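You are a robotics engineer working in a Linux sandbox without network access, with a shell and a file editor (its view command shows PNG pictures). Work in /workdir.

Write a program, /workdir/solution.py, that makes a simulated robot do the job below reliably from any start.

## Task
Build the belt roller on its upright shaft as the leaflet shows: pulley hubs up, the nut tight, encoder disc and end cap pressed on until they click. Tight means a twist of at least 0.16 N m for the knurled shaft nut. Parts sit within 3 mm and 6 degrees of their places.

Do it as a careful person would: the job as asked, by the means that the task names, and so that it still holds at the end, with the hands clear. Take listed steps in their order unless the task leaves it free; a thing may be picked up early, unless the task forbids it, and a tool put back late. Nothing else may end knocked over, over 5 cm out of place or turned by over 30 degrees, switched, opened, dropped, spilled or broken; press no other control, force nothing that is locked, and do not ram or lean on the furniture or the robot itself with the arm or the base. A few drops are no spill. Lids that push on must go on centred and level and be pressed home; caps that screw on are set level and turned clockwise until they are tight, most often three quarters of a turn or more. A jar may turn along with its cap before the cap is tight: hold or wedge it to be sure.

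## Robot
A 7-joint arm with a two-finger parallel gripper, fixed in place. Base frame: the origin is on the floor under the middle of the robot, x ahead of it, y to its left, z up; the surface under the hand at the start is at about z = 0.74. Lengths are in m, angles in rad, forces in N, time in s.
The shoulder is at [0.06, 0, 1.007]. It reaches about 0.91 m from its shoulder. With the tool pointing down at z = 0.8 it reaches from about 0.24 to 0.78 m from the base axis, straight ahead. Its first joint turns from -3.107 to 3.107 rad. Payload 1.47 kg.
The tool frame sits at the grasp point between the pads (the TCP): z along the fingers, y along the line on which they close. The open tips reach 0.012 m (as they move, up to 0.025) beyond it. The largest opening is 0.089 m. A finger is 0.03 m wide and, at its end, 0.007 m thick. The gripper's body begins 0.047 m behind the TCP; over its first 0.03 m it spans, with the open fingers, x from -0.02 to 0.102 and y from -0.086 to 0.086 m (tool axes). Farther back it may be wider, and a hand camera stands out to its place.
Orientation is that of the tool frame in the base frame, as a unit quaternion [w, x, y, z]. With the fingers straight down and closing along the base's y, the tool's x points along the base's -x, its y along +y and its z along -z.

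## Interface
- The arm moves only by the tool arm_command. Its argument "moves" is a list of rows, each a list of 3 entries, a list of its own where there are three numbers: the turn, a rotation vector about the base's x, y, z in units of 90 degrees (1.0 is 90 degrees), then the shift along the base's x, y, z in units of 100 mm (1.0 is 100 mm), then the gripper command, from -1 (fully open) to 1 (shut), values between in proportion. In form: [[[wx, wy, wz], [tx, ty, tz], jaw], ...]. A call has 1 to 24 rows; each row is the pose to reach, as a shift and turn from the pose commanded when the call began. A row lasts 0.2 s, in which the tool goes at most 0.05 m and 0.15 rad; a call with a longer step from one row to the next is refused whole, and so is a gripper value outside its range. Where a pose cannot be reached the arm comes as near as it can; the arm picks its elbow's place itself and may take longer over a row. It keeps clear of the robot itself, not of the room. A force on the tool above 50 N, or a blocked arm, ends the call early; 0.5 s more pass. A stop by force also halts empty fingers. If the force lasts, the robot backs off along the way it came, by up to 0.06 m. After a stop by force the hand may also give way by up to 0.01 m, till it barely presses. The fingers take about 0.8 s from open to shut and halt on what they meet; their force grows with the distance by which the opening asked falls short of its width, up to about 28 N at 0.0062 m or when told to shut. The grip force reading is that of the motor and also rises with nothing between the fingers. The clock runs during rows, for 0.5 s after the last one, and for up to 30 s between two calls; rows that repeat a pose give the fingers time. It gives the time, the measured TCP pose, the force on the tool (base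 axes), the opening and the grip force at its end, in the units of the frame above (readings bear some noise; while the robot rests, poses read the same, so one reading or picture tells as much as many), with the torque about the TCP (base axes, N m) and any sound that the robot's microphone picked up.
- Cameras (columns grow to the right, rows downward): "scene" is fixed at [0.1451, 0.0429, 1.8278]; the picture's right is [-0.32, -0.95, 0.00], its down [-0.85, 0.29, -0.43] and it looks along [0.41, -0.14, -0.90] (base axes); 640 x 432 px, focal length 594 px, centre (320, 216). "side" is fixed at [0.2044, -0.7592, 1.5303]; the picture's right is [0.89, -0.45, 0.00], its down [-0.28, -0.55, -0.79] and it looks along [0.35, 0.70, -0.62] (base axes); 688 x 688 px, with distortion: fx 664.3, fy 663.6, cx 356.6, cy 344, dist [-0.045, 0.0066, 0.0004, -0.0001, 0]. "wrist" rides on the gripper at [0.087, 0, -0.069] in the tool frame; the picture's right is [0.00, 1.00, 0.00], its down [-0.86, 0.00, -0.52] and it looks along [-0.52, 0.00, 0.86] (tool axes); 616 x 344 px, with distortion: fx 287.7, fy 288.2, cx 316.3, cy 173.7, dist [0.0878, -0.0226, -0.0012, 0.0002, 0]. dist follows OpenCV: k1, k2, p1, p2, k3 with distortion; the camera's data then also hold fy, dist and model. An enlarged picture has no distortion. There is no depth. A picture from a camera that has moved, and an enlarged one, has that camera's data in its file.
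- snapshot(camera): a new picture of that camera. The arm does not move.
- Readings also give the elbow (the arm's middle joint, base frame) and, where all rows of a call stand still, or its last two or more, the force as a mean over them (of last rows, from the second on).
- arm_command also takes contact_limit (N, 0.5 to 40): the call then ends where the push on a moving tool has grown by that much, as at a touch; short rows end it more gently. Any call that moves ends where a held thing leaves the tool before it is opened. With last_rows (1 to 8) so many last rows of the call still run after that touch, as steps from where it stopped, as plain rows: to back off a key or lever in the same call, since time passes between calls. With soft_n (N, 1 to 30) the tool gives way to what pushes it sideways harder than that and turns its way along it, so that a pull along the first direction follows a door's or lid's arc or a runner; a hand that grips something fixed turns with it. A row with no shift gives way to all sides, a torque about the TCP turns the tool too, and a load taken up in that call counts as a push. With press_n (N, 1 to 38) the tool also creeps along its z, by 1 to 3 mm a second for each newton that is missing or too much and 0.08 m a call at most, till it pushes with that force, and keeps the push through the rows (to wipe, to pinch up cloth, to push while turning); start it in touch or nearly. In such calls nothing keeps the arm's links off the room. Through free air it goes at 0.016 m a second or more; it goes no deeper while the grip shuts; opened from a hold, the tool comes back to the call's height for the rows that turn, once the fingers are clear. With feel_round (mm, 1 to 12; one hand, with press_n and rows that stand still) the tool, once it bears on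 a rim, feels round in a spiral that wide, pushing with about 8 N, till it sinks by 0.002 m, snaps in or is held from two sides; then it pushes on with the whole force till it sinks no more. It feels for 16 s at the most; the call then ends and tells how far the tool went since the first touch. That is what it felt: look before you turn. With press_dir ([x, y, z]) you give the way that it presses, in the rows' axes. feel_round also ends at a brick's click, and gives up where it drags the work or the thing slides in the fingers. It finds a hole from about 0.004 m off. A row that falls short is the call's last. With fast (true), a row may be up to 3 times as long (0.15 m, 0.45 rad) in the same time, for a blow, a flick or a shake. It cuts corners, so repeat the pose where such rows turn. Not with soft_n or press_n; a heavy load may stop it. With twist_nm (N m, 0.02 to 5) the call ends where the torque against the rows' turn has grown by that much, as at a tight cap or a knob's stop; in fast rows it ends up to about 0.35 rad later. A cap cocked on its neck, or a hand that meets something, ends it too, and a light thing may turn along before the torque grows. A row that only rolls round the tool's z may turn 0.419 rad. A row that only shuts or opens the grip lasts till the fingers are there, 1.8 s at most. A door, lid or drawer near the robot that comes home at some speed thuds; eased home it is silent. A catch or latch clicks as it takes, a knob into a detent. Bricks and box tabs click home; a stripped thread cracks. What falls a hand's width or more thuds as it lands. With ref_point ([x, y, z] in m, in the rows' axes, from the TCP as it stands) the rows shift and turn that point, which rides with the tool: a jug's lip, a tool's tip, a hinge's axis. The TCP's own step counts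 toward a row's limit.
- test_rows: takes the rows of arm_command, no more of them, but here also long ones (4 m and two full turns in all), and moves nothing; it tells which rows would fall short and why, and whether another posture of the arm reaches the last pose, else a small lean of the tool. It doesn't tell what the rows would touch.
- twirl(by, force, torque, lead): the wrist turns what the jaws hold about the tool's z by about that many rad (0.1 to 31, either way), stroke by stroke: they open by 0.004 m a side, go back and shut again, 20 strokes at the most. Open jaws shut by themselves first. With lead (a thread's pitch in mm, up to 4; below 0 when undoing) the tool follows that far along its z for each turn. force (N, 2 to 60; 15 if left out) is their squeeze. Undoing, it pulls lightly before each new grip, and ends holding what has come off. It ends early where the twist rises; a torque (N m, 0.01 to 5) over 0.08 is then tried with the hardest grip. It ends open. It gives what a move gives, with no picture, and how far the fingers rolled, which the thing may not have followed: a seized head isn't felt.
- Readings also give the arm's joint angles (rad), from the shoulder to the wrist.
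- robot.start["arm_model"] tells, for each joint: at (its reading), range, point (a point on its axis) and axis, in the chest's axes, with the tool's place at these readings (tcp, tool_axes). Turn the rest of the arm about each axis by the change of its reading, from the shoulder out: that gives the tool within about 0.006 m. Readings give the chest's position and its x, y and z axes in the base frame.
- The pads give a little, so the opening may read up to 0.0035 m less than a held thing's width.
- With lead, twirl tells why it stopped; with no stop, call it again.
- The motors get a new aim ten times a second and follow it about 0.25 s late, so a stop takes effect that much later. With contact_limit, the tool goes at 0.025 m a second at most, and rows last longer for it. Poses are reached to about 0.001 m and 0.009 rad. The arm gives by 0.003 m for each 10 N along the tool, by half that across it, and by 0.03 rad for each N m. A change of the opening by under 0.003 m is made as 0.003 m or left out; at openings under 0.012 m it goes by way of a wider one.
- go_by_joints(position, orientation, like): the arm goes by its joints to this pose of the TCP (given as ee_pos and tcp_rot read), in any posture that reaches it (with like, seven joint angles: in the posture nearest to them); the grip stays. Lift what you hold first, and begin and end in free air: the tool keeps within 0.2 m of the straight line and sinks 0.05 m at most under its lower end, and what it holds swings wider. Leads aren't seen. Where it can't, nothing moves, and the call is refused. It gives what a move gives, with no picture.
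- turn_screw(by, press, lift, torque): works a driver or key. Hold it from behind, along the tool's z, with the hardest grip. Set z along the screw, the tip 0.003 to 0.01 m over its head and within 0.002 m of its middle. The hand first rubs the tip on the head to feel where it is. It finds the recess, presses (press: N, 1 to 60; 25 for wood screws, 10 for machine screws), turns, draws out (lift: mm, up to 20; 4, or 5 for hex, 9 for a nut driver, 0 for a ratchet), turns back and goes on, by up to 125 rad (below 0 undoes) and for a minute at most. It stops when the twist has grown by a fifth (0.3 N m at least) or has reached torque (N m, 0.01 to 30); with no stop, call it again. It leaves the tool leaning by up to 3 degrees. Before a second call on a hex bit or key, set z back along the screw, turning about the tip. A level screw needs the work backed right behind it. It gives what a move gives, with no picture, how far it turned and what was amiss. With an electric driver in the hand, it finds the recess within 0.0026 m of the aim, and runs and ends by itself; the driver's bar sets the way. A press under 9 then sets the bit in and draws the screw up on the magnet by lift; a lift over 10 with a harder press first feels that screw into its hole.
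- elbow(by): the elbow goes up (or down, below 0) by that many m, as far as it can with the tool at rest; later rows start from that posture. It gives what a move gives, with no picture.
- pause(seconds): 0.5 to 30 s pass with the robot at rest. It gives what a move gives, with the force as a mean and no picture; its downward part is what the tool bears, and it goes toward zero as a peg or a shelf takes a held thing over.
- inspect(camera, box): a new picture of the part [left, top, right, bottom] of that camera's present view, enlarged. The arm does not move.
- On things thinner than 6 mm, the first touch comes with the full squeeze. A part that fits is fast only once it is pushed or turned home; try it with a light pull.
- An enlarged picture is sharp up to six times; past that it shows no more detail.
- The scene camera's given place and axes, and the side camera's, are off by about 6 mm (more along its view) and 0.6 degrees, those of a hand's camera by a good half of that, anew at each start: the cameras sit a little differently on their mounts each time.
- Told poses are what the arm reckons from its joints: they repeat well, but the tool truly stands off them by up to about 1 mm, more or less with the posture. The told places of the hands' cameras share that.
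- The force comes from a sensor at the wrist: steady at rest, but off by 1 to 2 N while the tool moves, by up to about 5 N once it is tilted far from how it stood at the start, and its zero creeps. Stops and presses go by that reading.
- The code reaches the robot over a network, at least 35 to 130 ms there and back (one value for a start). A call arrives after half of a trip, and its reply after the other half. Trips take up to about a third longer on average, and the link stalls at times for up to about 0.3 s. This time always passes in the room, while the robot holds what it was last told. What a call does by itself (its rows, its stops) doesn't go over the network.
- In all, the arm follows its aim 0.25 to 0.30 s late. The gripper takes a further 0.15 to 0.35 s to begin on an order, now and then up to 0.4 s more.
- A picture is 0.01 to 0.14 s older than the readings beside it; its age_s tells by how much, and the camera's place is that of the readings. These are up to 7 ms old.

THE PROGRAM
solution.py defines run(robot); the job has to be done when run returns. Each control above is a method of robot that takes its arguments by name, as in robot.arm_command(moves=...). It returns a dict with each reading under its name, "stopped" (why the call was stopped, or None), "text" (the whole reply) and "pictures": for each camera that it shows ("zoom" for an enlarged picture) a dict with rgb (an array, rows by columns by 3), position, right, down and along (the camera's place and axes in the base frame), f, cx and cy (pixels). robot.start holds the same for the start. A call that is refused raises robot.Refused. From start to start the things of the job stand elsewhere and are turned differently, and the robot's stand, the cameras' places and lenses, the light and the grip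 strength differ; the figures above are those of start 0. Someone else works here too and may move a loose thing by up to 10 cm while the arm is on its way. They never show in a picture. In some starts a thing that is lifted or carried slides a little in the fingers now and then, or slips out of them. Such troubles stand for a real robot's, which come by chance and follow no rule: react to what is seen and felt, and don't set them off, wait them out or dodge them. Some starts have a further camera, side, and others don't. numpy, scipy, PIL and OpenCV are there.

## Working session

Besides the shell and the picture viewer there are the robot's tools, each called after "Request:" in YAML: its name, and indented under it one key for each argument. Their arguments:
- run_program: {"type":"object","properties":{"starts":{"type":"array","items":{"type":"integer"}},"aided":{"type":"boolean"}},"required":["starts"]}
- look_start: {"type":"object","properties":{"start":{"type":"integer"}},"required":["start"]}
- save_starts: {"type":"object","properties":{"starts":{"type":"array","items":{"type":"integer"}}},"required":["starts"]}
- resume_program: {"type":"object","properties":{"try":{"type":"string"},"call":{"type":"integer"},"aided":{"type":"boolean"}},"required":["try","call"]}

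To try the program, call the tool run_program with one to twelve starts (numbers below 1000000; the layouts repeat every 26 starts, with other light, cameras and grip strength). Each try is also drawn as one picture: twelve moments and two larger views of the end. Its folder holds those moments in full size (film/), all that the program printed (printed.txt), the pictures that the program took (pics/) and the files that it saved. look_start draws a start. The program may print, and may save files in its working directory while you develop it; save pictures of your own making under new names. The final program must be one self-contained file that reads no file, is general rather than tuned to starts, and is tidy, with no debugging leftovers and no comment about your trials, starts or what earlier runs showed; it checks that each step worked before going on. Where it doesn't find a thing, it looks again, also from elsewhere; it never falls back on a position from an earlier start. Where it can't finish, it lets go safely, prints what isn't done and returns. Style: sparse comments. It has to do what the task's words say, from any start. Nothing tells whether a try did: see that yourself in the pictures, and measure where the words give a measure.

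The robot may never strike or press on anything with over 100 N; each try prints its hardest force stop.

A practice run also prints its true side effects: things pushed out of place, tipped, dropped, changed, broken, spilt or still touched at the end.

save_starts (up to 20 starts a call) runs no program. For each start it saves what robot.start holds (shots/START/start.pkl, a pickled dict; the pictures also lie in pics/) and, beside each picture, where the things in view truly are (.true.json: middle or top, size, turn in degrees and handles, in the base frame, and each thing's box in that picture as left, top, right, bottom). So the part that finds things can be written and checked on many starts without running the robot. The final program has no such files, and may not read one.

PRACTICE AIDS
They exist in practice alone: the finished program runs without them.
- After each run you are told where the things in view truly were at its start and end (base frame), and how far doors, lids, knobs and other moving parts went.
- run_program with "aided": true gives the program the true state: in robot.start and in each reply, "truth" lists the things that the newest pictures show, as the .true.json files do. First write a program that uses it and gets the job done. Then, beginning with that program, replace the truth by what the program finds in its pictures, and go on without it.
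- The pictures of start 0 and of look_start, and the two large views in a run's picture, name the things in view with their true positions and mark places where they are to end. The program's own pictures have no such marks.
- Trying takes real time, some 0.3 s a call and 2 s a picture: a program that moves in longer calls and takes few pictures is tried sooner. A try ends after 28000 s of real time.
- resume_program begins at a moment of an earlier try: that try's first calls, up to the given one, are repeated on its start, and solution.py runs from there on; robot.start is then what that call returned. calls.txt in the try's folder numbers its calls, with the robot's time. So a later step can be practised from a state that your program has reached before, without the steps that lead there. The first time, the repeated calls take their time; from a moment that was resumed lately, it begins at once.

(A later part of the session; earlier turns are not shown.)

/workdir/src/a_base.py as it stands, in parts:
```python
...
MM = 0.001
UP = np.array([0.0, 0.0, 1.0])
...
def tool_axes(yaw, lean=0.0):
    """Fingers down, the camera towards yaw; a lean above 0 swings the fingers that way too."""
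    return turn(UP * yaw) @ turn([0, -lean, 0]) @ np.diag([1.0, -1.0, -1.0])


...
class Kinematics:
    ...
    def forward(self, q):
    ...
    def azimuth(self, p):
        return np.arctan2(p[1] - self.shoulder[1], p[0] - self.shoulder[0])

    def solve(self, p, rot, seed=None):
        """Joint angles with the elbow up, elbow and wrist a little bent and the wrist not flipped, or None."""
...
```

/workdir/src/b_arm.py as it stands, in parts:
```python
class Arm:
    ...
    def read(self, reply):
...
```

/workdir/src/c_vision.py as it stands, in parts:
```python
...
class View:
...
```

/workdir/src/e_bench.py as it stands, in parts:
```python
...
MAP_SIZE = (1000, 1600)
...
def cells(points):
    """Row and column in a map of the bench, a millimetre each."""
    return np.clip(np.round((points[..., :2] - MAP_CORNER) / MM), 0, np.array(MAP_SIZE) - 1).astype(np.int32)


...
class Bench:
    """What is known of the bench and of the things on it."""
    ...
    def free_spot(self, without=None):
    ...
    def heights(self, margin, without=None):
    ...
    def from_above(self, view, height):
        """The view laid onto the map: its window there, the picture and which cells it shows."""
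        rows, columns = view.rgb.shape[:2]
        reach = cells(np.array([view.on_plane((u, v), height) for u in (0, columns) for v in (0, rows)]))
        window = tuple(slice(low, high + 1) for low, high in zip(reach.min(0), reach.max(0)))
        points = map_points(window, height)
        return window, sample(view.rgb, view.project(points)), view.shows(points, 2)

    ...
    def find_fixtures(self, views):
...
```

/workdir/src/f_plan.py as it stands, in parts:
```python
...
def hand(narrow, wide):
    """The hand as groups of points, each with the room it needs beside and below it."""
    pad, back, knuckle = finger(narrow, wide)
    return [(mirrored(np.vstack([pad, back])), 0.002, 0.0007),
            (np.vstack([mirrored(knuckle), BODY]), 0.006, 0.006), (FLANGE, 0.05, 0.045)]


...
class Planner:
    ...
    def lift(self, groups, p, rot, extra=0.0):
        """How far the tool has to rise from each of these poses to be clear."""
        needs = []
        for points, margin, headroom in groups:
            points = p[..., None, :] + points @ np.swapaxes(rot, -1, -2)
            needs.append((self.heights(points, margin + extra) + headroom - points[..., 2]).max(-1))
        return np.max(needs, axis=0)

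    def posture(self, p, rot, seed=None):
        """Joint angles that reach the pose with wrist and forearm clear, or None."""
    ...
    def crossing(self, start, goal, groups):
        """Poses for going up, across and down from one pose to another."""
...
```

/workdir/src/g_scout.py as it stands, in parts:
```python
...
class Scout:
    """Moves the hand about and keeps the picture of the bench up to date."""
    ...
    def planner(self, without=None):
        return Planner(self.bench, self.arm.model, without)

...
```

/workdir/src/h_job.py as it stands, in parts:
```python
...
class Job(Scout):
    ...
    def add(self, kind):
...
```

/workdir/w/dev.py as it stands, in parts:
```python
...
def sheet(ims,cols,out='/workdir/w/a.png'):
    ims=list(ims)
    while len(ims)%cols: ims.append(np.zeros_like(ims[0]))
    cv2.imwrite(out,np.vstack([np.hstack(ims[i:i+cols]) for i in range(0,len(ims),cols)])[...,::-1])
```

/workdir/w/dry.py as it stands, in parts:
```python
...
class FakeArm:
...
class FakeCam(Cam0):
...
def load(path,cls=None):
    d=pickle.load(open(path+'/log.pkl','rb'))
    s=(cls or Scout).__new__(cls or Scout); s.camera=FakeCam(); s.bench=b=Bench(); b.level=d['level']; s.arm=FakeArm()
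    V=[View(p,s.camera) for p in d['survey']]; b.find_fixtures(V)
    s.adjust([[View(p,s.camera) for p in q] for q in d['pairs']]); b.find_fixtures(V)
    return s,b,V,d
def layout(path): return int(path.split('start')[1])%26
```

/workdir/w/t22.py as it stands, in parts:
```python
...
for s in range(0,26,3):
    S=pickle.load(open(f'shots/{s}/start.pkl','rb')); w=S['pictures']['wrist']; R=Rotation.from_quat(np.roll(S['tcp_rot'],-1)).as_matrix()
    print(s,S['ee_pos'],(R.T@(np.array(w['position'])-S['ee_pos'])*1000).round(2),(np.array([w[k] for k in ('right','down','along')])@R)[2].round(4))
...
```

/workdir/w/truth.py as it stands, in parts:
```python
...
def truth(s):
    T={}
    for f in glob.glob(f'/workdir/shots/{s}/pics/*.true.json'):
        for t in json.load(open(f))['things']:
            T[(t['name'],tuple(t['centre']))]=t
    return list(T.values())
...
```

```bash
cd /workdir && cat w/mk.sh w/log.py w/dry.py w/dev.py w/sim.py w/sim2.py w/tr.py w/ed.py w/truth.py
```

```text
#!/bin/bash
cd /workdir; cat src/[a-y]_*.py "$@" > solution.py


import pickle,time,traceback
np.set_printoptions(precision=4,suppress=True,linewidth=200,legacy='1.25')
LOG={'close':[],'hand':[],'sight':[],'surveys':[]}
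def pack(v): return dict(rgb=v.rgb,f=v.f,cx=v.middle[0]+.5,cy=v.middle[1]+.5,position=v.told_origin,right=v.told_axes[0],down=v.told_axes[1],along=v.told_axes[2])
OUT=open('trace.txt','w'); J=[None]; N=[0]
def say(*a): print(f'[{N[0]} {J[0].arm.reply["t"]:.0f}s]',*a,file=OUT,flush=True)
def mm(v): return (np.array(v)*1000).round(1)
def lean_of(h): return round(np.degrees(np.arctan2(h.axis[0],-h.axis[2])),1)
def wrap(cls,name,after):
    f=getattr(cls,name)
    def g(s,*a,**k):
        try: r=f(s,*a,**k)
        except Trouble as e: say('TROUBLE in',name,e); raise
        after(s,r,*a,**k); return r
    setattr(cls,name,g)
class Counted:
    def __init__(s,r): s.r=r
    def __getattr__(s,n):
        f=getattr(s.r,n)
        if n in('start','Refused'): return f
        def g(**k):
            N[0]+=1; r=f(**k)
            if J[0] is not None:
                h=[l for l in r['text'].splitlines() if l.startswith('heard')]
                opts={a:b for a,b in k.items() if a not in('moves','box','position','orientation','like','camera')}
                if r.get('stopped') or h or 'press_n' in k or 'twist_nm' in k or n in('twirl','elbow') or INSIDE and n=='arm_command' and J[0].held: say('   ',n,opts,np.array(r['ee_pos']),*([mm((J[0].bench.tip-r['ee_pos']-J[0].arm.rot@J[0].held.p)[:2])] if J[0].held else []),*([np.round(r['joint angles'],1)] if n=='elbow' else []),'F',np.round(r.get('mean force',r['wrist_force']),1),'open',r['opening'],*(['M',r['moment']] if 'twist_nm' in k else []),(r.get('stopped') or '')[:70],*h)
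            return r
        return g
LAST=[None]; SEEN=[]; SIGHT=[None]
wrap(Camera,'window',lambda s,r,box: (LAST.__setitem__(0,r),SEEN.append(r)))
def rise(s):
    part,v,seen=SIGHT[0]; ray=seen.p-v.origin
    return v.origin[2]+(part.p-v.origin)[:2]@ray[:2]/(ray[:2]@ray[:2])*ray[2]-part.p[2]
wrap(Arm,'settle',lambda s,r,g,pt=(0,0,0): say('  settled',mm(g-s.p-s.rot@pt)))
wrap(Scout,'sweep',lambda s,r,sh: (LOG.setdefault('survey',[pack(v) for v in r]),LOG['surveys'].append((len(s.bench.stack),[pack(v) for v in r])) if sh else 0))
wrap(Scout,'adjust',lambda s,r,pairs: (LOG.update(pairs=[[pack(v) for v in p] for p in pairs],level=s.bench.level,error=s.camera.error),say('calibrated',mm(s.camera.error),s.bench.tip,s.bench.level)))
wrap(Scout,'survey',lambda s,r,*v: say('parts',len(s.bench.parts),'of',len(s.bench.wanted()),[(p.kind.name,p.p.round(3).tolist(),round(p.score,2),round(degrees_between(p.axis,UP))) for p in s.bench.parts if p.score<0.36 or p.axis[2]<0.9]))
wrap(Scout,'get_ready',lambda s,r: say('ready'))
_study=Scout.study
def study(s,part):
    p,rot=part.p,part.rot; s.views=SEEN; SEEN.clear()
    try: _study(s,part); say('study',part.kind.name,part.p,'moved',mm(part.p-p),f'score {part.score:.2f} tilt {degrees_between(part.axis,UP):.0f}')
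    finally: LOG['close'].append((part.kind.name,p,rot,[pack(v) for v in s.views]))
Scout.study=study
wrap(Scout,'sight',lambda s,r,part,reach,v: (SIGHT.__setitem__(0,(part,v,r)),LOG['sight'].append((part.kind.name,part.p,part.rot,pack(v))),say('  sight',f'{r.score:.2f}',mm(v.on_plane(v.project(r.p),part.p[2])-part.p))))
def hand_log(s,r):
    LOG['hand'].append((s.held.kind.name,s.arm.p,s.arm.rot,s.grip.held.p,s.grip.held.rot,s.held.p,s.held.rot,pack(LAST[0]),s.arm.opening))
    say('  in hand',f'{s.held.score:.2f}',mm(s.held.p),lean_of(s.held),'planned',mm(s.grip.held.p),lean_of(s.grip.held),f'w {s.grip.width:.3f} open {s.arm.opening} direct {s.grip.direct} cost {s.grip.cost:.1f}','q',s.arm.q.round(1))
wrap(Job,'look_in_hand',hand_log)
wrap(Job,'hover',lambda s,r: say('  hover: low',round(r,4),'fall',mm(r-s.held.kind.height/2-s.bench.rest_for(s.held.kind)),'F',s.arm.force.round(1)))
wrap(Job,'is_on_shaft',lambda s,r,k,b: say('  on shaft',k.name,mm(rise(s)) if r else 'NO'))
wrap(Job,'set_down',lambda s,r: say('set down',s.bench.parts[-1].kind.name,s.bench.parts[-1].p))
for n in ('pick','thread','tighten','press_disc','press_cap','choose'): wrap(Job,n,lambda *a,**k:0)
INSIDE=[]
wrap(Job,'hover',lambda s,r: INSIDE.append(1))
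wrap(Job,'let_go',lambda s,r: INSIDE.clear()); wrap(Job,'free_hand',lambda s,r: INSIDE.clear())
wrap(Job,'__init__',lambda s,r,robot: J.__setitem__(0,s))
_build=Job.build
def build(s):
    try: _build(s)
    except Exception: print(traceback.format_exc()[-700:]); raise
Job.build=build
final_run=run
def run(robot):
    t0=time.process_time()
    try: final_run(Counted(robot))
    finally:
        say('end cpu',round(time.process_time()-t0)); pickle.dump(LOG,open('log.pkl','wb'))
exec(open('w/dev.py').read())
import os
np.set_printoptions(legacy='1.25')
NAMES={'ball bearing':BEARING,'short spacer':SHORT,'long spacer':LONG,'belt pulley':PULLEY,'knurled shaft nut':NUT,'encoder disc':DISC,'shaft end cap':CAP}
KN={k.name:k for k in ORDER}
START=pickle.load(open('shots/0/start.pkl','rb'))
class FakeArm:
    def __init__(s):
        s.model=Kinematics(START); s.p,s.rot=READY; s.q=s.model.solve(*READY); s.opening=s.width=FULL_OPENING; s.path=[]
    def move(s,p,rot=None,**k):
        rot=s.rot if rot is None else rot; sp=turn_between(s.rot,rot)
        for f in np.linspace(0,1,12)[1:]:
            q=s.model.solve(s.p+f*(p-s.p),turn(f*sp)@s.rot,s.q)
            if q is not None: s.q=q
        s.p,s.rot=p,rot; s.path.append(p)
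    def jaws(s,w): s.width=s.opening=w
class FakeCam(Cam0):
    def __init__(s,e=None):
        Cam0.__init__(s,e); w=START['pictures']['wrist']; R=Rotation.from_quat(np.roll(START['tcp_rot'],-1)).as_matrix()
        s.place=R.T@(np.array(w['position'])-START['ee_pos']); s.axes=np.array([w[k] for k in ('right','down','along')])@R
    def look(s,*a): return None
def load(path,cls=None):
    d=pickle.load(open(path+'/log.pkl','rb'))
    s=(cls or Scout).__new__(cls or Scout); s.camera=FakeCam(); s.bench=b=Bench(); b.level=d['level']; s.arm=FakeArm()
    V=[View(p,s.camera) for p in d['survey']]; b.find_fixtures(V)
    s.adjust([[View(p,s.camera) for p in q] for q in d['pairs']]); b.find_fixtures(V)
    return s,b,V,d
def layout(path): return int(path.split('start')[1])%26
import pickle,glob,json,time,sys
sys.path.insert(0,'/workdir/w')
for f in sorted(glob.glob('/workdir/src/[a-y]_*.py')): exec(compile(open(f).read(),f,'exec'))
from truth import truth
np.set_printoptions(precision=4,suppress=True,linewidth=170)
class Cam0:
    def __init__(s,e=None): s.error=np.zeros(6) if e is None else np.array(e)
def draw(view,items,z=3,box=None,gamma=0.6):
    im=view.rgb; x0=y0=0
    if box is not None:
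        x0,y0,x1,y1=[int(b) for b in box]
        im=cv2.getRectSubPix(im,(x1-x0,y1-y0),((x0+x1-1)/2,(y0+y1-1)/2))
    im=(255*(im/255.)**gamma).astype(np.uint8)
    im=cv2.resize(im,None,fx=z,fy=z,interpolation=cv2.INTER_CUBIC)
    for shape,p,rot in items:
        for u,v in edge_terms(shape,p,rot,view)[0]:
            cv2.circle(im,(int(((u-x0+0.5)*z-0.5)*16),int(((v-y0+0.5)*z-0.5)*16)),14,(255,0,255),-1,cv2.LINE_AA,4)
    return im
def crop(view,shape,p,rot,half=0.024,size=400):
    u,v=view.project(p); h=int(half*view.scale(p))+1
    im=draw(view,[(shape,p,rot)],size/(2*h),[int(u)-h,int(v)-h,int(u)+h,int(v)+h])
    return cv2.resize(im,(size,size))
def sheet(ims,cols,out='/workdir/w/a.png'):
    ims=list(ims)
    while len(ims)%cols: ims.append(np.zeros_like(ims[0]))
    cv2.imwrite(out,np.vstack([np.hstack(ims[i:i+cols]) for i in range(0,len(ims),cols)])[...,::-1])
# planning-only dry run of the whole job
exec(open('w/dry.py').read())
class SimArm(FakeArm):
    def __init__(s,job):
        FakeArm.__init__(s); s.job=job; s.force=np.zeros(3); s.sounds=[]; s.high=0; s.bad=0
    def rows(s,shift,spin=(0,0,0),**k):
        return s.move(s.p+np.array(shift,float),turn(np.array(spin,float))@s.rot)
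    def move(s,p,rot=None,**k):
        rot=s.rot if rot is None else rot; sp=turn_between(s.rot,rot)
        n=int(np.linalg.norm(p-s.p)/0.03+np.linalg.norm(sp)/0.2)+1
        for f in np.linspace(0,1,n+1)[1:]:
            q=s.model.solve(s.p+f*(p-s.p),turn(f*sp)@s.rot,s.q)
            if q is not None: s.q=q
            else: s.bad+=1
        s.p,s.rot=p,rot; s.path.append(p)
    def jaws(s,w):
        s.width=s.opening=w
        if w==0 and s.job.grip: s.opening=s.job.grip.width-0.001
    def swing(s,q): s.q=q
    def settle(s,*a): pass
    def call(s,*a,**k): pass
class FakeView:
    def __init__(v,s): v.origin=s.arm.p+s.arm.rot@s.camera.place
    project=lambda v,p:p
    on_plane=lambda v,p,h:p
class Sim(Job):
    def study(s,part): assert len(list(itertools.islice(s.close_views(part),2)))==2
    def sight(s,part,reach,view): return Thing(part.kind,part.p,part.rot,1)
    def is_on_shaft(s,kind,b): next(s.close_views(Thing(kind,np.r_[s.bench.tip[:2],b+kind.height/2],np.eye(3)),1)); return True
    def has_clicked(s): return True
    def look_in_hand(s): pass
    def travel(s,p,rot,load=None):
        try: Job.travel(s,p,rot,load)
        except Trouble:
            import inspect
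            pl=s.planner(); groups=hand(s.arm.opening,s.arm.opening)
            if load: groups.append((load.placed(load.kind.shape.rings[0]), 0.003, 0.0))
            d=pl.crossing((s.arm.p,s.arm.rot),(p,rot),groups)
            print('NOWAY in',inspect.stack()[1].function,'from',s.arm.p,s.arm.rot[:,2],s.arm.q.round(1),'to',p,rot[:,2],np.round(pl.posture(p,rot),1),'h',d[0][0][2].round(3),[pl.posture(*x) is not None for x in d]); raise
    def survey(s,views=()): s.fails+=1; s.get_ready(); assert s.fails<1
    def tighten(s): s.straddle(0.042,s.bench.rest_for(NUT)+0.002); s.withdraw(0.042)
    def press_home(s): return True
    def prepare(s): pass
    def hover(s):
        r=Job.hover(s); g=s.grip
        s.notes.append(f"{s.held.kind.name[:3]}:{np.degrees(np.arctan2(g.held.axis[0],-g.held.axis[2])):.0f}/{(r-s.held.kind.height/2-s.bench.rest_for(s.held.kind))*1000:.0f}"); return r
    def set_down(s):
        s.notes.append('set-'+s.held.kind.name[:3]); Job.set_down(s); t=s.bench.parts[-1]; t.p[2]+=s.bench.level-t.lowest()[2]
for path in sys.argv[1:]:
    s,b,V,d=load(path,Sim); s.arm=SimArm(s); s.held=s.grip=None; s.tried_grips=[]; s.camera.look=lambda *a,s=s: FakeView(s); s.fails=0; s.notes=[]
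    [b.parts.append(p) for p in filter(b.is_new,b.find_parts(V))]; t0=time.time()
    print(path,len(b.parts),[(p.kind.name,round(degrees_between(p.axis,UP))) for p in b.parts if p.axis[2]<0.99])
    try: s.build()
    except Exception as e:
        import traceback; print(repr(e))
    print('  ',' '.join(s.notes),'| moves',len(s.arm.path),'bad',s.arm.bad,'t',round(time.time()-t0))
# planning-only recovery of parts that lie badly
src=open('w/sim.py').read(); exec(src[:src.index('for path in sys.argv')])
s,b,V,d=load('runs/030_start133',Sim); s.camera.look=lambda *a,s=s: FakeView(s)
for kind in dict.fromkeys(ORDER):
    if len(sys.argv)>1 and not any(kind.name.startswith(a) for a in sys.argv[1:]): continue
    for tilt,yaw,spot in [(180,0,(0.52,0.3)),(180,0,(0.76,-0.3))]*(not kind.two_faced)+[(90,y,p) for y,p in ((0,(0.52,0.3)),(90,(0.52,0.3)),(200,(0.76,-0.3)),(290,(0.76,-0.3)))]*(kind is not DISC)+[(155,y,(0.52,0.3)) for y in (0,90,180)]*(kind in(DISC,PULLEY)):
        s.arm=SimArm(s); s.held=s.grip=None; s.tried_grips=[]; s.fails=0; s.notes=[]
        b.stack=ORDER[:ORDER.index(kind)]; rot=turn(heading(np.radians(yaw))*np.radians(tilt))
        b.parts=[Thing(kind,np.r_[spot,b.level-(kind.shape.rings[0]@rot[2]).min()],rot)]; t0=time.time()
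        try: s.add(kind); r='ok'
        except Exception as e: r='FAIL'
        print(kind.name,tilt,yaw,spot,r,' '.join(s.notes),'bad',s.arm.bad,'t',round(time.time()-t0),flush=True)
# compact digest of traces
import sys,re,os,glob
def nums(s): return [float(x) for x in re.findall(r'-?\d+\.?\d*(?:e-?\d+)?',s)]
for path in [p for a in sys.argv[1:] for p in sorted(glob.glob(f"/workdir/runs/{int(a):03d}_*") if int(a)<100 else glob.glob(f"/workdir/runs/*_start{a}"))[(0 if int(a)<100 else -1):]]:
    print('==',os.path.basename(path),'layout',int(path.split('start')[1])%26)
    out=[];cur=None;mins={}
    def low(k,v): mins[k]=min(mins.get(k,9),v)
    for l in open(path+'/trace.txt'):
        l=l.strip(); n=l.split()[0][1:]; t=l.split('] ',1)[1].strip()
        t=re.sub(r'\s+',' ',t).replace('arm_command ','').replace('stopped in row','row')
        t=re.sub(r'the force on the tool changed.*?(?= heard|$)','TOUCH',t)
        if t.startswith('study'):
            cur=t.split(' [')[0][6:]; sc,tilt=nums(t.split('score')[1])[:2]; low('study',sc); mv=nums(t.split('moved')[1])[:3]
            if tilt>5 or max(map(abs,mv))>3 or sc<0.4: out.append(f'{n} {t}')
        elif t.startswith('sight'):
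            v=nums(t); low('sight',v[0])
            if v[0]<0.3 or max(map(abs,v[1:3]))>1.2: out.append(f'{n} {cur} {t}')
        elif t.startswith('in hand'):
            v=nums(t); low('hand',v[0])
            if v[0]<0.2 or max(abs(a-b) for a,b in zip(v[1:4],v[5:8]))>2.5 or abs(v[4]-v[8])>5 or 'False' in t and False: out.append(f'{n} {cur} {t.split(" q ")[0]}')
        elif t.startswith('on shaft'):
            v=nums(t.split(cur)[-1]) if cur else []
            if not v or abs(v[0])>1.7: out.append(f'{n} {t}')
        elif t.startswith('hover'):
            if nums(t)[1]>72: out.append(f'{n} {cur} {t}')
        elif t.startswith(('settled','elbow','calibrated')):
            if t.startswith('calibrated') and 'all' in os.environ.get('V',''): out.append(t)
        elif t.startswith('parts'):
            v=nums(t)
            if v[0]!=v[1] or int(n)>90: out.append(f'{n} {t}')
        elif t.startswith("{'contact_limit'"):
            f=nums(t.split(' F ')[1])[:3]
            if 'TOUCH' in t: mins['touch']=mins.get('touch',0)+1
            if 'heard' in t or 'left' in t or 'TOUCH' in t and int(n)>45 and ': 5}' not in t or max(map(abs,f))>6: out.append(f'{n} {cur} {t}')
        elif t.startswith("{} ") and 'row' not in t and 'heard' not in t:
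            f=nums(t.split(' F ')[1])[:3]; mins['plain']=mins.get('plain',0)+1
            if max(map(abs,f))>7: out.append(f'{n} {cur} {t}')
        elif t.startswith("{'press_n'"):
            if 'heard' in t: mins[cur[:7]]=nums(t)[0]
        elif t.startswith('twirl'): mins['twirls']=mins.get('twirls',0)+1; mins['nutz']=nums(t.split('}')[1])[2]
        elif t.startswith("{'twist_nm'") and 'torque grew' in t: mins['tight']=1
        elif t.startswith('TROUBLE'):
            if not out or out[-1].split(' ',4)[-1]!=t.split(' ',3)[-1]: out.append(f'{n} {t}')
        elif t.startswith('ready'): mins['ready']=mins.get('ready',0)+1
        elif t.startswith('end'): mins['end']=l.split(']')[0][1:]+' '+t[4:]
        else: out.append(f'{n} {cur} {t}')
    lim=int(os.environ.get('N',22))
    for o in out[:lim]: print('  ',o[:200])
    if len(out)>lim: print('   ...',len(out)-lim,'more')
    print('  ',mins)
def sub(f,a,b,n=None):
    f='/workdir/'+f; s=open(f).read(); assert a in s,(f,a); open(f,'w').write(s.replace(a,b) if n is None else s.replace(a,b,n))
def between(f,a,b,new):
    f='/workdir/'+f; s=open(f).read(); i=s.index(a); j=s.index(b,i) if b else len(s); open(f,'w').write(s[:i]+new+s[j:])
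import json,glob
def truth(s):
    T={}
    for f in glob.glob(f'/workdir/shots/{s}/pics/*.true.json'):
        for t in json.load(open(f))['things']:
            T[(t['name'],tuple(t['centre']))]=t
    return list(T.values())
if __name__=='__main__':
  for s in range(26):
    T=truth(s)
    print(s,len(T))
    for t in sorted(T,key=lambda t:t['name']):
        if s<2 or t['tilt']!=0 or t['foot_top_z'][0]!=0.74: print('   ',t['name'],t['centre'],t['size'],t['tilt'],t['foot_top_z'])
  import numpy as np
  P=np.array([t['centre'] for s in range(26) for t in truth(s)])
  print(P.min(0),P.max(0),np.hypot(P[:,0],P[:,1]).max(),np.hypot(P[:,0],P[:,1]).min())
  for s in range(26):
    P=np.array([t['centre'] for t in truth(s)])[:,:2]
    D=np.linalg.norm(P[:,None]-P[None],axis=2)+np.eye(len(P))
    print(s,D.min().round(3),np.hypot(*P.T).max().round(3),end='; ')
```

```bash
cd /workdir && cat runs/034_start148/printed.txt; cat runs/034_start148/trace.txt | cut -c1-220 | head -30; cat > w/t30.py <<'E'
exec(open('w/dry.py').read())
d=pickle.load(open('runs/034_start148/log.pkl','rb'))
s=Scout.__new__(Scout); s.camera=FakeCam(); s.bench=b=Bench(); s.arm=FakeArm()
V=[View(p,s.camera) for p in d['survey']]; b.find_fixtures(V)
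print(b.plate.p,b.plate.score,[(x.p,x.score) for x in b.boards],b.back,b.free_spot())
for t in truth(18): print(t['name'],t['centre'])
h=b.heights(0.002); im=np.clip((h-0.74)*3000,0,255).astype(np.uint8)
rgb=np.zeros(MAP_SIZE+(3,),np.uint8)
for v in V:
    w,r,sh=b.from_above(v,0.744); rgb[w][sh]=r[sh]
out=np.vstack([rgb,np.dstack([im]*3)])[:,::-1]
out=np.vstack([rgb[::-1,::-1],np.dstack([im]*3)[::-1,::-1]])
cv2.imwrite('w/a.png',cv2.resize(out,None,fx=.55,fy=.55,interpolation=cv2.INTER_AREA)[...,::-1])
E
OMP_NUM_THREADS=1 python w/t30.py
```

```text
Trying again: no way leads there
Trying again: no way leads there
    self.feel_level()
    ~~~~~~~~~~~~~~~^^
  File "solution.py", line 1122, in feel_level
    self.go(spot + UP * (tip_reach(arm.opening) + 0.025), tool_axes(arm.model.azimuth(spot)))
    ~~~~~~~^^^^^^^^^^^^^^^^^^^^^^^^^^^^^^^^^^^^^^^^^^^^^^^^^^^^^^^^^^^^^^^^^^^^^^^^^^^^^^^^^^
  File "solution.py", line 1082, in go
    self.travel(p, rot)
    ~~~~~~~~~~~^^^^^^^^
  File "solution.py", line 1072, in travel
    for pose in self.planner().route((arm.p, arm.rot), (p, rot), groups, bool(load)):
                ~~~~~~~~~~~~~~~~~~~~^^^^^^^^^^^^^^^^^^^^^^^^^^^^^^^^^^^^^^^^^^^^^^^^
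  File "solution.py", line 957, in route
    raise Trouble("no way leads there")
<run_path>.Trouble: no way leads there

Stopped: no way leads there.
Not done: bearing, short spacer, pulley, pulley, pulley, long spacer, pulley, pulley, pulley, short spacer, bearing, nut, encoder disc, end cap
[2 3s] ready
[30 42s] ready
[31 43s] ready
[59 84s] ready
[60 85s] ready
[88 126s] ready
[88 126s] end cpu 24
[0.6281 0.1967 0.74  ] 0.12803548010857785 [(array([0.6412, 0.4075, 0.74  ]), 0.33301978900533424), (array([ 0.6684, -0.0017,  0.74  ]), 0.2800318712952689)] 0.985 [0.5   0.195 0.74 ]
ball bearing [0.507, 0.109, 0.744]
short spacer [0.505, -0.016, 0.745]
belt pulley [0.729, 0.401, 0.753]
belt pulley [0.594, 0.491, 0.756]
belt pulley [0.812, 0.428, 0.748]
long spacer [0.602, 0.227, 0.761]
belt pulley [0.715, 0.151, 0.748]
belt pulley [0.727, 0.252, 0.748]
belt pulley [0.653, 0.126, 0.755]
short spacer [0.553, -0.003, 0.745]
ball bearing [0.636, -0.156, 0.744]
knurled shaft nut [0.689, -0.001, 0.754]
encoder disc [0.438, 0.345, 0.746]
shaft end cap [0.525, -0.156, 0.747]
```

View /workdir/w/a.png

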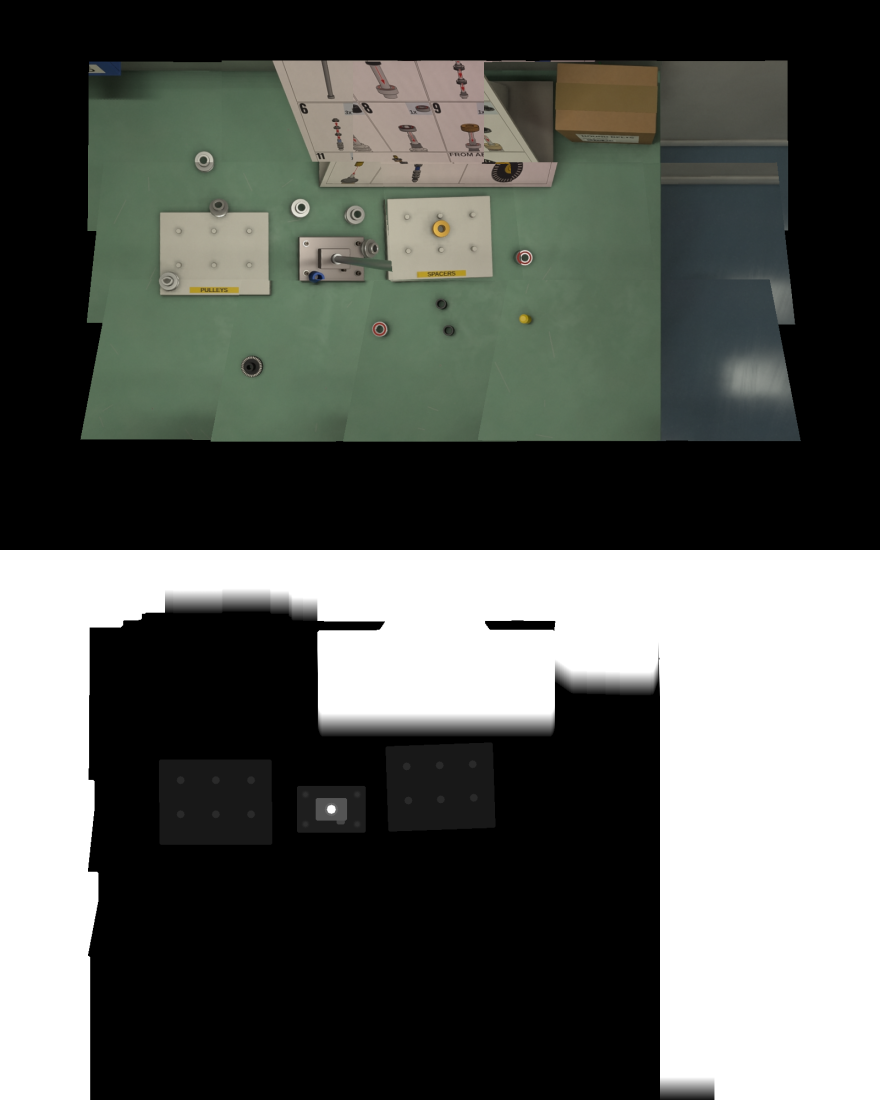

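```bash
cd /workdir && cat >> w/t30.py <<'E'
pl=s.planner(); spot=b.free_spot()
start=np.array([0.43,-0.36,1.04]),tool_axes(0,np.radians(15))
goal=spot+UP*0.05,tool_axes(s.arm.model.azimuth(spot))
g=hand(.028,.028)
print(pl.lift(g,*goal),pl.posture(*goal),s.arm.model.solve(*goal))
for p in pl.crossing(start,goal,g): print(p[0],pl.posture(*p),s.arm.model.solve(*p))
print(s.arm.model.forward(s.arm.model.solve(*goal))[2])
E
OMP_NUM_THREADS=1 python w/t30.py | tail -12
```

```text
shaft end cap [0.525, -0.156, 0.747]
-0.02399999046325685 [ 0.4172  0.3186  0.      2.1963  0.0001  0.6268 -0.0003] [ 0.4172  0.3186  0.      2.1963  0.0001  0.6268 -0.0003]
[ 0.43   -0.36    1.3735] None None
[0.5    0.195  1.3735] None None
[0.5   0.195 0.79 ] [ 0.4172  0.3186  0.      2.1963  0.0001  0.6268 -0.0003] [ 0.4172  0.3186  0.      2.1963  0.0001  0.6268 -0.0003]
[[ 0.06   -0.      1.007 ]
 [ 0.06   -0.      1.007 ]
 [ 0.1439  0.0372  1.2852]
 [ 0.1895  0.0574  1.2688]
 [ 0.4306  0.1642  1.0368]
 [ 0.4306  0.1642  1.0368]
 [ 0.5001  0.195   0.9398]]
```

```bash
cd /workdir && cat > w/t31.py <<'E'
exec(open('w/dev.py').read())
ims=[]
for s in range(26):
    im=pickle.load(open(f'shots/{s}/start.pkl','rb'))['pictures']['scene']['rgb']
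    im=cv2.resize(im,(320,216),interpolation=cv2.INTER_AREA); cv2.putText(im,str(s),(4,20),0,.7,(255,0,255),2); ims.append(im)
sheet(ims,5)
for s in range(26):
    P=np.array([t['centre'] for t in truth(s)]); print(s,P[:,:2].min(0),P[:,:2].max(0))
E
python w/t31.py
```

```text
0 [ 0.397 -0.422] [0.733 0.228]
1 [ 0.532 -0.455] [0.802 0.25 ]
2 [ 0.406 -0.184] [0.728 0.488]
3 [ 0.402 -0.283] [0.772 0.415]
4 [ 0.497 -0.442] [0.782 0.329]
5 [ 0.438 -0.287] [0.805 0.406]
6 [ 0.374 -0.439] [0.847 0.215]
7 [ 0.367 -0.322] [0.79  0.508]
8 [ 0.434 -0.29 ] [0.753 0.213]
9 [ 0.437 -0.335] [0.844 0.172]
10 [ 0.37  -0.338] [0.775 0.372]
11 [ 0.408 -0.231] [0.853 0.419]
12 [ 0.429 -0.363] [0.773 0.347]
13 [ 0.39  -0.364] [0.75 0.4 ]
14 [ 0.465 -0.38 ] [0.86  0.338]
15 [ 0.401 -0.289] [0.805 0.378]
16 [ 0.422 -0.288] [0.797 0.258]
17 [ 0.415 -0.26 ] [0.862 0.434]
18 [ 0.438 -0.156] [0.812 0.491]
19 [ 0.454 -0.292] [0.836 0.399]
20 [ 0.484 -0.397] [0.823 0.283]
21 [ 0.44 -0.37] [0.865 0.383]
22 [ 0.422 -0.283] [0.792 0.376]
23 [ 0.401 -0.421] [0.733 0.255]
24 [ 0.464 -0.447] [0.789 0.311]
25 [ 0.416 -0.399] [0.78  0.258]
```

View /workdir/w/a.png

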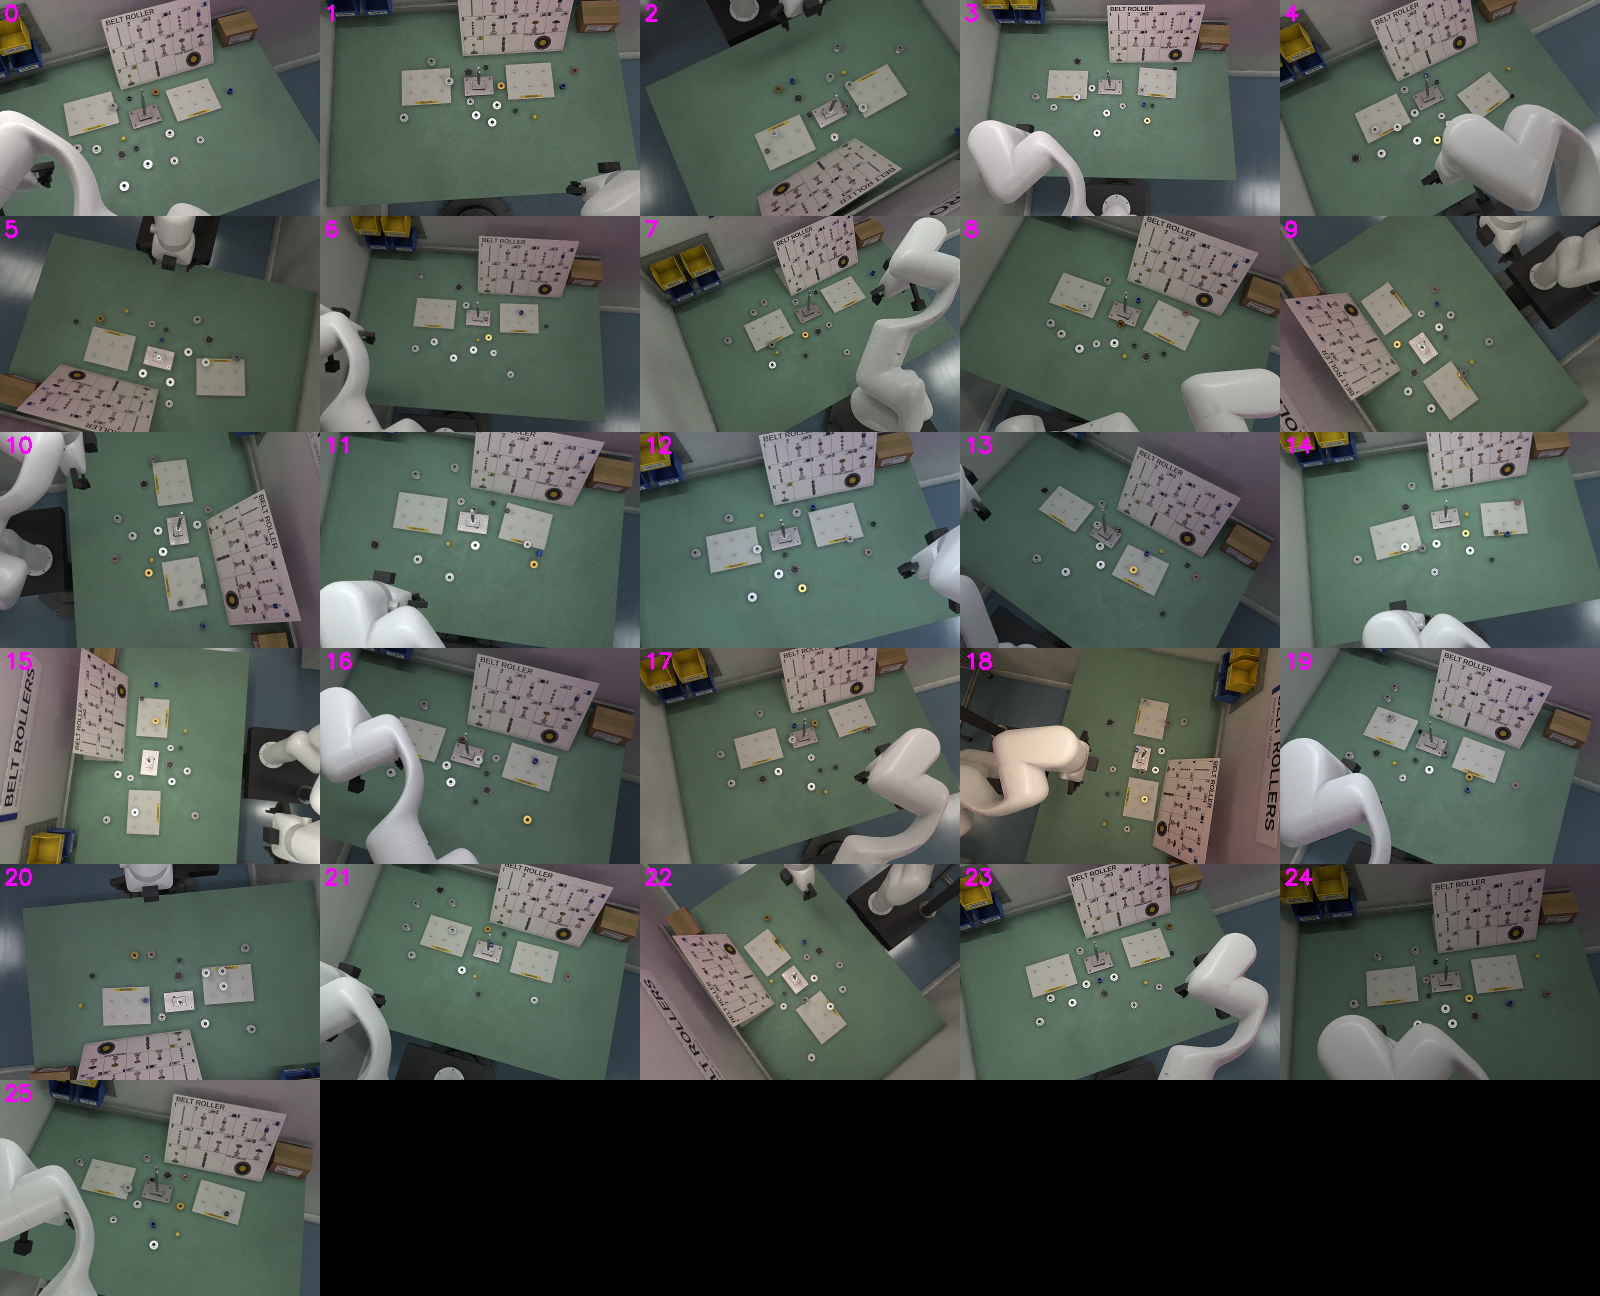

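```bash
cd /workdir && cat > w/t32.py <<'E'
exec(open('w/dry.py').read())
seen=set()
for path in sorted(glob.glob('runs/0[23]*_start*/log.pkl'))[::-1]:
    L=layout(path[:-8])
    if L in seen: continue
    d=pickle.load(open(path,'rb'))
    if 'survey' not in d: continue
    seen.add(L)
    s=Scout.__new__(Scout); s.camera=FakeCam(); s.bench=b=Bench()
    try:
        V=[View(p,s.camera) for p in d['survey']]; b.find_fixtures(V)
    except Exception as e: print(L,'err',e); continue
    row=b.to_wall[cells(np.array([0.68,0]))[0]]; ys=np.flatnonzero(row>0)*MM-0.8
    print(L,path[5:17],b.plate.p[:2].round(3),'free y',ys.min().round(3),ys.max().round(3),'back',round(b.back,3))
E
OMP_NUM_THREADS=1 python w/t32.py | sort -n; N=60 python w/tr.py 144 146 | cut -c1-190
```

```text
0 028_start104 [ 0.636 -0.054] free y -0.631 0.544 back 0.992
1 030_start131 [ 0.681 -0.055] free y -0.63 0.54 back 0.988
2 030_start132 [0.635 0.095] free y -0.501 0.63 back 0.988
3 030_start133 [0.635 0.048] free y -0.547 0.632 back 0.99
4 030_start134 [ 0.681 -0.056] free y -0.629 0.536 back 0.989
5 030_start135 [0.635 0.096] free y -0.501 0.636 back 0.992
6 030_start136 [ 0.638 -0.107] free y -0.63 0.491 back 0.989
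7 032_start137 [0.634 0.092] free y -0.507 0.635 back 0.989
8 032_start138 [ 0.632 -0.053] free y -0.629 0.546 back 0.981
9 032_start139 [ 0.681 -0.053] free y -0.636 0.541 back 0.988
10 032_start140 [0.635 0.041] free y -0.556 0.634 back 0.992
11 032_start141 [0.642 0.05 ] free y -0.547 0.635 back 0.991
12 032_start142 [ 0.633 -0.011] free y -0.603 0.582 back 0.988
13 034_start143 [0.632 0.045] free y -0.551 0.636 back 0.987
14 034_start144 [ 0.685 -0.051] free y -0.629 0.542 back 0.988
15 034_start145 [0.631 0.093] free y -0.504 0.631 back 0.989
16 034_start146 [ 0.633 -0.005] free y -0.599 0.588 back 0.989
17 034_start147 [0.686 0.044] free y -0.553 0.63 back 0.991
18 034_start148 [0.628 0.197] free y -0.402 0.64 back 0.985
19 024_start97/ [0.639 0.092] free y -0.508 0.631 back 0.99
21 024_start99/ [ 0.636 -0.008] free y -0.602 0.585 back 0.988
== 034_start144 layout 14
   136 TROUBLE in pick the fingers did not shut on the short spacer as planned
   177 parts 13 of 13 []
   220 on shaft short spacer -2.0
   414 study pulley [0.572 0.0642 0.7543] moved [-0.6 -0.2 0.1] score 0.54 tilt 25
   451 TROUBLE in choose no pulley is in sight that the fingers can get at
   485 parts 6 of 6 []
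   491 TROUBLE in choose no pulley is in sight that the fingers can get at
   526 parts 6 of 6 []
   533 TROUBLE in pick no way leads there
   567 parts 6 of 6 []
   709 on shaft nut -1.8
   722 TROUBLE in tighten the nut is not tight
   {'ready': 7, 'touch': 5, 'study': 0.48, 'sight': 0.37, 'hand': 0.31, 'plain': 26, 'twirls': 4, 'nutz': 0.96, 'tight': 1, 'encoder': 38.0, 'end cap': 22.0, 'end': '825 1413s cpu 199'}
== 034_start146 layout 16
   84 study bearing [0.6887 0.0345 0.7488] moved [ 0.5 0.6 -0.3] score 0.59 tilt 23
   129 study bearing [0.6885 0.0343 0.7488] moved [ 0.4 0.2 -0.2] score 0.60 tilt 23
   129 parts 14 of 14 []
   372 TROUBLE in pick the fingers did not shut on the pulley as planned
   419 parts 8 of 8 [('bearing', [0.688, 0.034, 0.75], 0.4, 29)]
   427 study bearing [0.6886 0.0343 0.7488] moved [ 0.6 0. -1. ] score 0.61 tilt 23
   446 bearing {'contact_limit': 3} [0.5144 0.02 0.7753] [134.2 -10.9] F [0. 0. 0.2] open 0.0271 row 11: TOUCH
   448 bearing set down bearing [0.5009 0.0055 0.7542]
   465 pulley {} [0.5749 0.0294 0.8046] [ 60.6 -34.5] F [-0.1 -0.1 0. ] open 0.0 row 7: the held thing left the tool; the commanded pose is
   465 TROUBLE in hover row 7: the held thing left the tool; the commanded pose is now the measured one
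   603 parts 7 of 8 []
   747 TROUBLE in choose no bearing is in sight that the fingers can get at
   780 study bearing [0.4992 0.0063 0.7538] moved [ 0.6 0.2 -0.1] score 0.44 tilt 90
   780 parts 4 of 4 [('bearing', [0.499, 0.006, 0.754], 0.44, 90)]
   786 study bearing [0.4994 0.0061 0.7538] moved [ 0.2 -0.2 -0. ] score 0.44 tilt 90
   797 bearing {} [0.5052 0.0124 0.8106] [136.3 -11.7] F [ 0.3 -0.3 -0.5] open 0.0 row 4: the held thing left the tool; the commanded pose is
   797 TROUBLE in pick row 4: the held thing left the tool; the commanded pose is now the measured one
   831 parts 4 of 4 []
   882 nut {} [ 0.5378 -0.1157 0.8051] [ 97.3 110.2] F [ 0.4 -0.6 -0.1] open 0.0 row 5: the held thing left the tool; the commanded pose is
   882 TROUBLE in hover row 5: the held thing left the tool; the commanded pose is now the measured one
   917 parts 3 of 3 []
   {'ready': 10, 'touch': 6, 'study': 0.44, 'sight': 0.31, 'hand': 0.25, 'plain': 19, 'twirls': 3, 'nutz': 0.9592, 'tight': 1, 'encoder': 38.0, 'end cap': 22.0, 'end': '1055 1732s cpu 301'}
```

```bash
cd /workdir && awk '{n=substr($1,2)+0} n>=440 && n<=600 || n>=700 && n<=745' runs/034_start144/trace.txt | cut -c1-230 | sed 's/  */ /g'
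```

```text
[440 652s] arm_command {} [ 0.6767 -0.0577 0.9274] [0.4 0.1] F [-0.5 -0.2 0.4] open 0.0304 
[445 660s] sight 0.49 [-0.1 0.3 0. ]
[445 660s] on shaft pulley -0.8
[451 668s] study pulley [0.8603 0.0683 0.7481] moved [-0.4 0.2 0. ] score 0.62 tilt 0
[451 668s] TROUBLE in choose no pulley is in sight that the fingers can get at
[454 677s] ready
[485 733s] study pulley [0.8602 0.0682 0.7481] moved [-0.7 0.3 0. ] score 0.64 tilt 0
[485 733s] parts 6 of 6 []
[491 742s] study pulley [0.8605 0.0683 0.7481] moved [0.3 0.1 0. ] score 0.63 tilt 0
[491 742s] TROUBLE in choose no pulley is in sight that the fingers can get at
[495 751s] ready
[526 810s] study pulley [0.8604 0.0683 0.7481] moved [-0.3 0.2 0. ] score 0.63 tilt 0
[526 810s] parts 6 of 6 []
[532 819s] study pulley [0.8604 0.0681 0.7481] moved [-0. -0.1 0. ] score 0.64 tilt 0
[533 823s] TROUBLE in pick no way leads there
[536 831s] ready
[567 890s] study pulley [0.8605 0.0682 0.7481] moved [-0.5 0. 0. ] score 0.64 tilt 0
[567 890s] parts 6 of 6 []
[572 898s] study pulley [0.8603 0.0682 0.7481] moved [-0.2 -0. 0. ] score 0.64 tilt 0
[575 906s] elbow {'by': 0.15} [0.7905 0.0422 0.8217] [ 0.4 0.9 -0.2 1.4 -1.4 0.7 2.1] F [-0.3 -0.1 0.5] open 0.03 
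[579 911s] sight 0.65 [-0.1 -0.5 0. ]
[583 915s] settled [ 0.3 0.6 -0.3]
[587 920s] in hand 0.41 [-16.7 0.2 25.9] 60.1 planned [-17.2 0. 26.1] 60.0 w 0.021 open 0.0203 direct True cost 4.9 q [ 0.4 1.2 -0.2 1. -1.2 0.8 1.9]
[592 928s] in hand 0.41 [-16.8 0. 25.9] 60.2 planned [-17.2 0. 26.1] 60.0 w 0.021 open 0.0203 direct True cost 4.9 q [ 0.4 0.4 -0.2 1.8 -1.1 1.1 1.9]
[596 932s] settled [-0.6 0.1 0.5]
[596 932s] hover: low 0.9021 fall 0.0 F [-0.1 0.1 0.5]
[598 933s] arm_command {} [ 0.6791 -0.0413 1.0061] [0.5 0.5] F [-0.2 0. 0.3] open 0.0203 
[599 934s] arm_command {'contact_limit': 5} [ 0.6793 -0.041 0.9822] [0.3 0.2] F [-0.1 0.1 0.5] open 0.0203 
[600 936s] arm_command {'contact_limit': 5} [ 0.6796 -0.0405 0.9582] [ 0. -0.3] F [-0.3 0.2 0.4] open 0.0203 
[701 1069s] arm_command {'contact_limit': 5} [ 0.6861 -0.0538 0.9773] [-0.6 0.2] F [ 0. 0.1 -0.1] open 0.03 
[702 1072s] arm_command {} [ 0.6849 -0.0542 0.9772] [0.6 0.5] F [-0.2 0.2 -0.1] open 0.03 
[703 1072s] arm_command {'contact_limit': 5} [ 0.6857 -0.0535 0.9698] [-0.2 -0.1] F [0.2 0.1 1. ] open 0.03 stopped in row 4: the force on the tool changed by as much as was aske
[704 1074s] arm_command {} [ 0.6857 -0.0535 0.9697] [-0.3 -0.1] F [-0. 0.2 0.6] open 0.0391 
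[709 1081s] sight 0.39 [0.1 0.6 0. ]
[709 1081s] on shaft nut -1.8
[712 1085s] settled [ 0. -0.3 -0.5]
[714 1088s] twirl {'by': 31, 'force': 15, 'torque': 0.22, 'lead': 1.75} [ 0.6862 -0.0536 0.9533] F [-0. 0.2 0.4] open 0.0448 
[716 1156s] twirl {'by': 31, 'force': 15, 'torque': 0.22, 'lead': 1.75} [ 0.6856 -0.0531 0.953 ] F [-0.4 0.2 0.4] open 0.0448 
[718 1220s] twirl {'by': 31, 'force': 15, 'torque': 0.22, 'lead': 1.75} [ 0.685 -0.0538 0.9579] F [-0.1 0.4 0.4] open 0.0448 the twist at the wrist rose to the torque asked for
[720 1248s] arm_command {'twist_nm': 0.22} [ 0.6852 -0.0533 0.9579] F [0.1 0.6 0.5] open 0.0289 M [-0.03, -0.03, -0.24] stopped in row 3: the torque grew by the amount asked; the commanded p
[722 1252s] TROUBLE in tighten the nut is not tight
[725 1259s] ready
[728 1264s] settled [ 0. -0.5 0.2]
[730 1267s] twirl {'by': 31, 'force': 15, 'torque': 0.22, 'lead': 1.75} [ 0.6857 -0.0535 0.96 ] F [-0.1 0.5 0.4] open 0.0445 the twist at the wrist rose to the torque asked for
[732 1281s] arm_command {'twist_nm': 0.22} [ 0.6858 -0.0535 0.96 ] F [0.1 0.7 0.4] open 0.0289 M [-0.06, -0.01, -0.29] stopped in row 2: the torque grew by the amount asked; the commanded p
[738 1288s] sight 0.37 [0.2 0.1 0. ]
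[738 1288s] on shaft nut -0.5
[744 1296s] study encoder disc [0.7677 0.1098 0.7461] moved [-0.2 0.2 0. ] score 0.52 tilt 0
```

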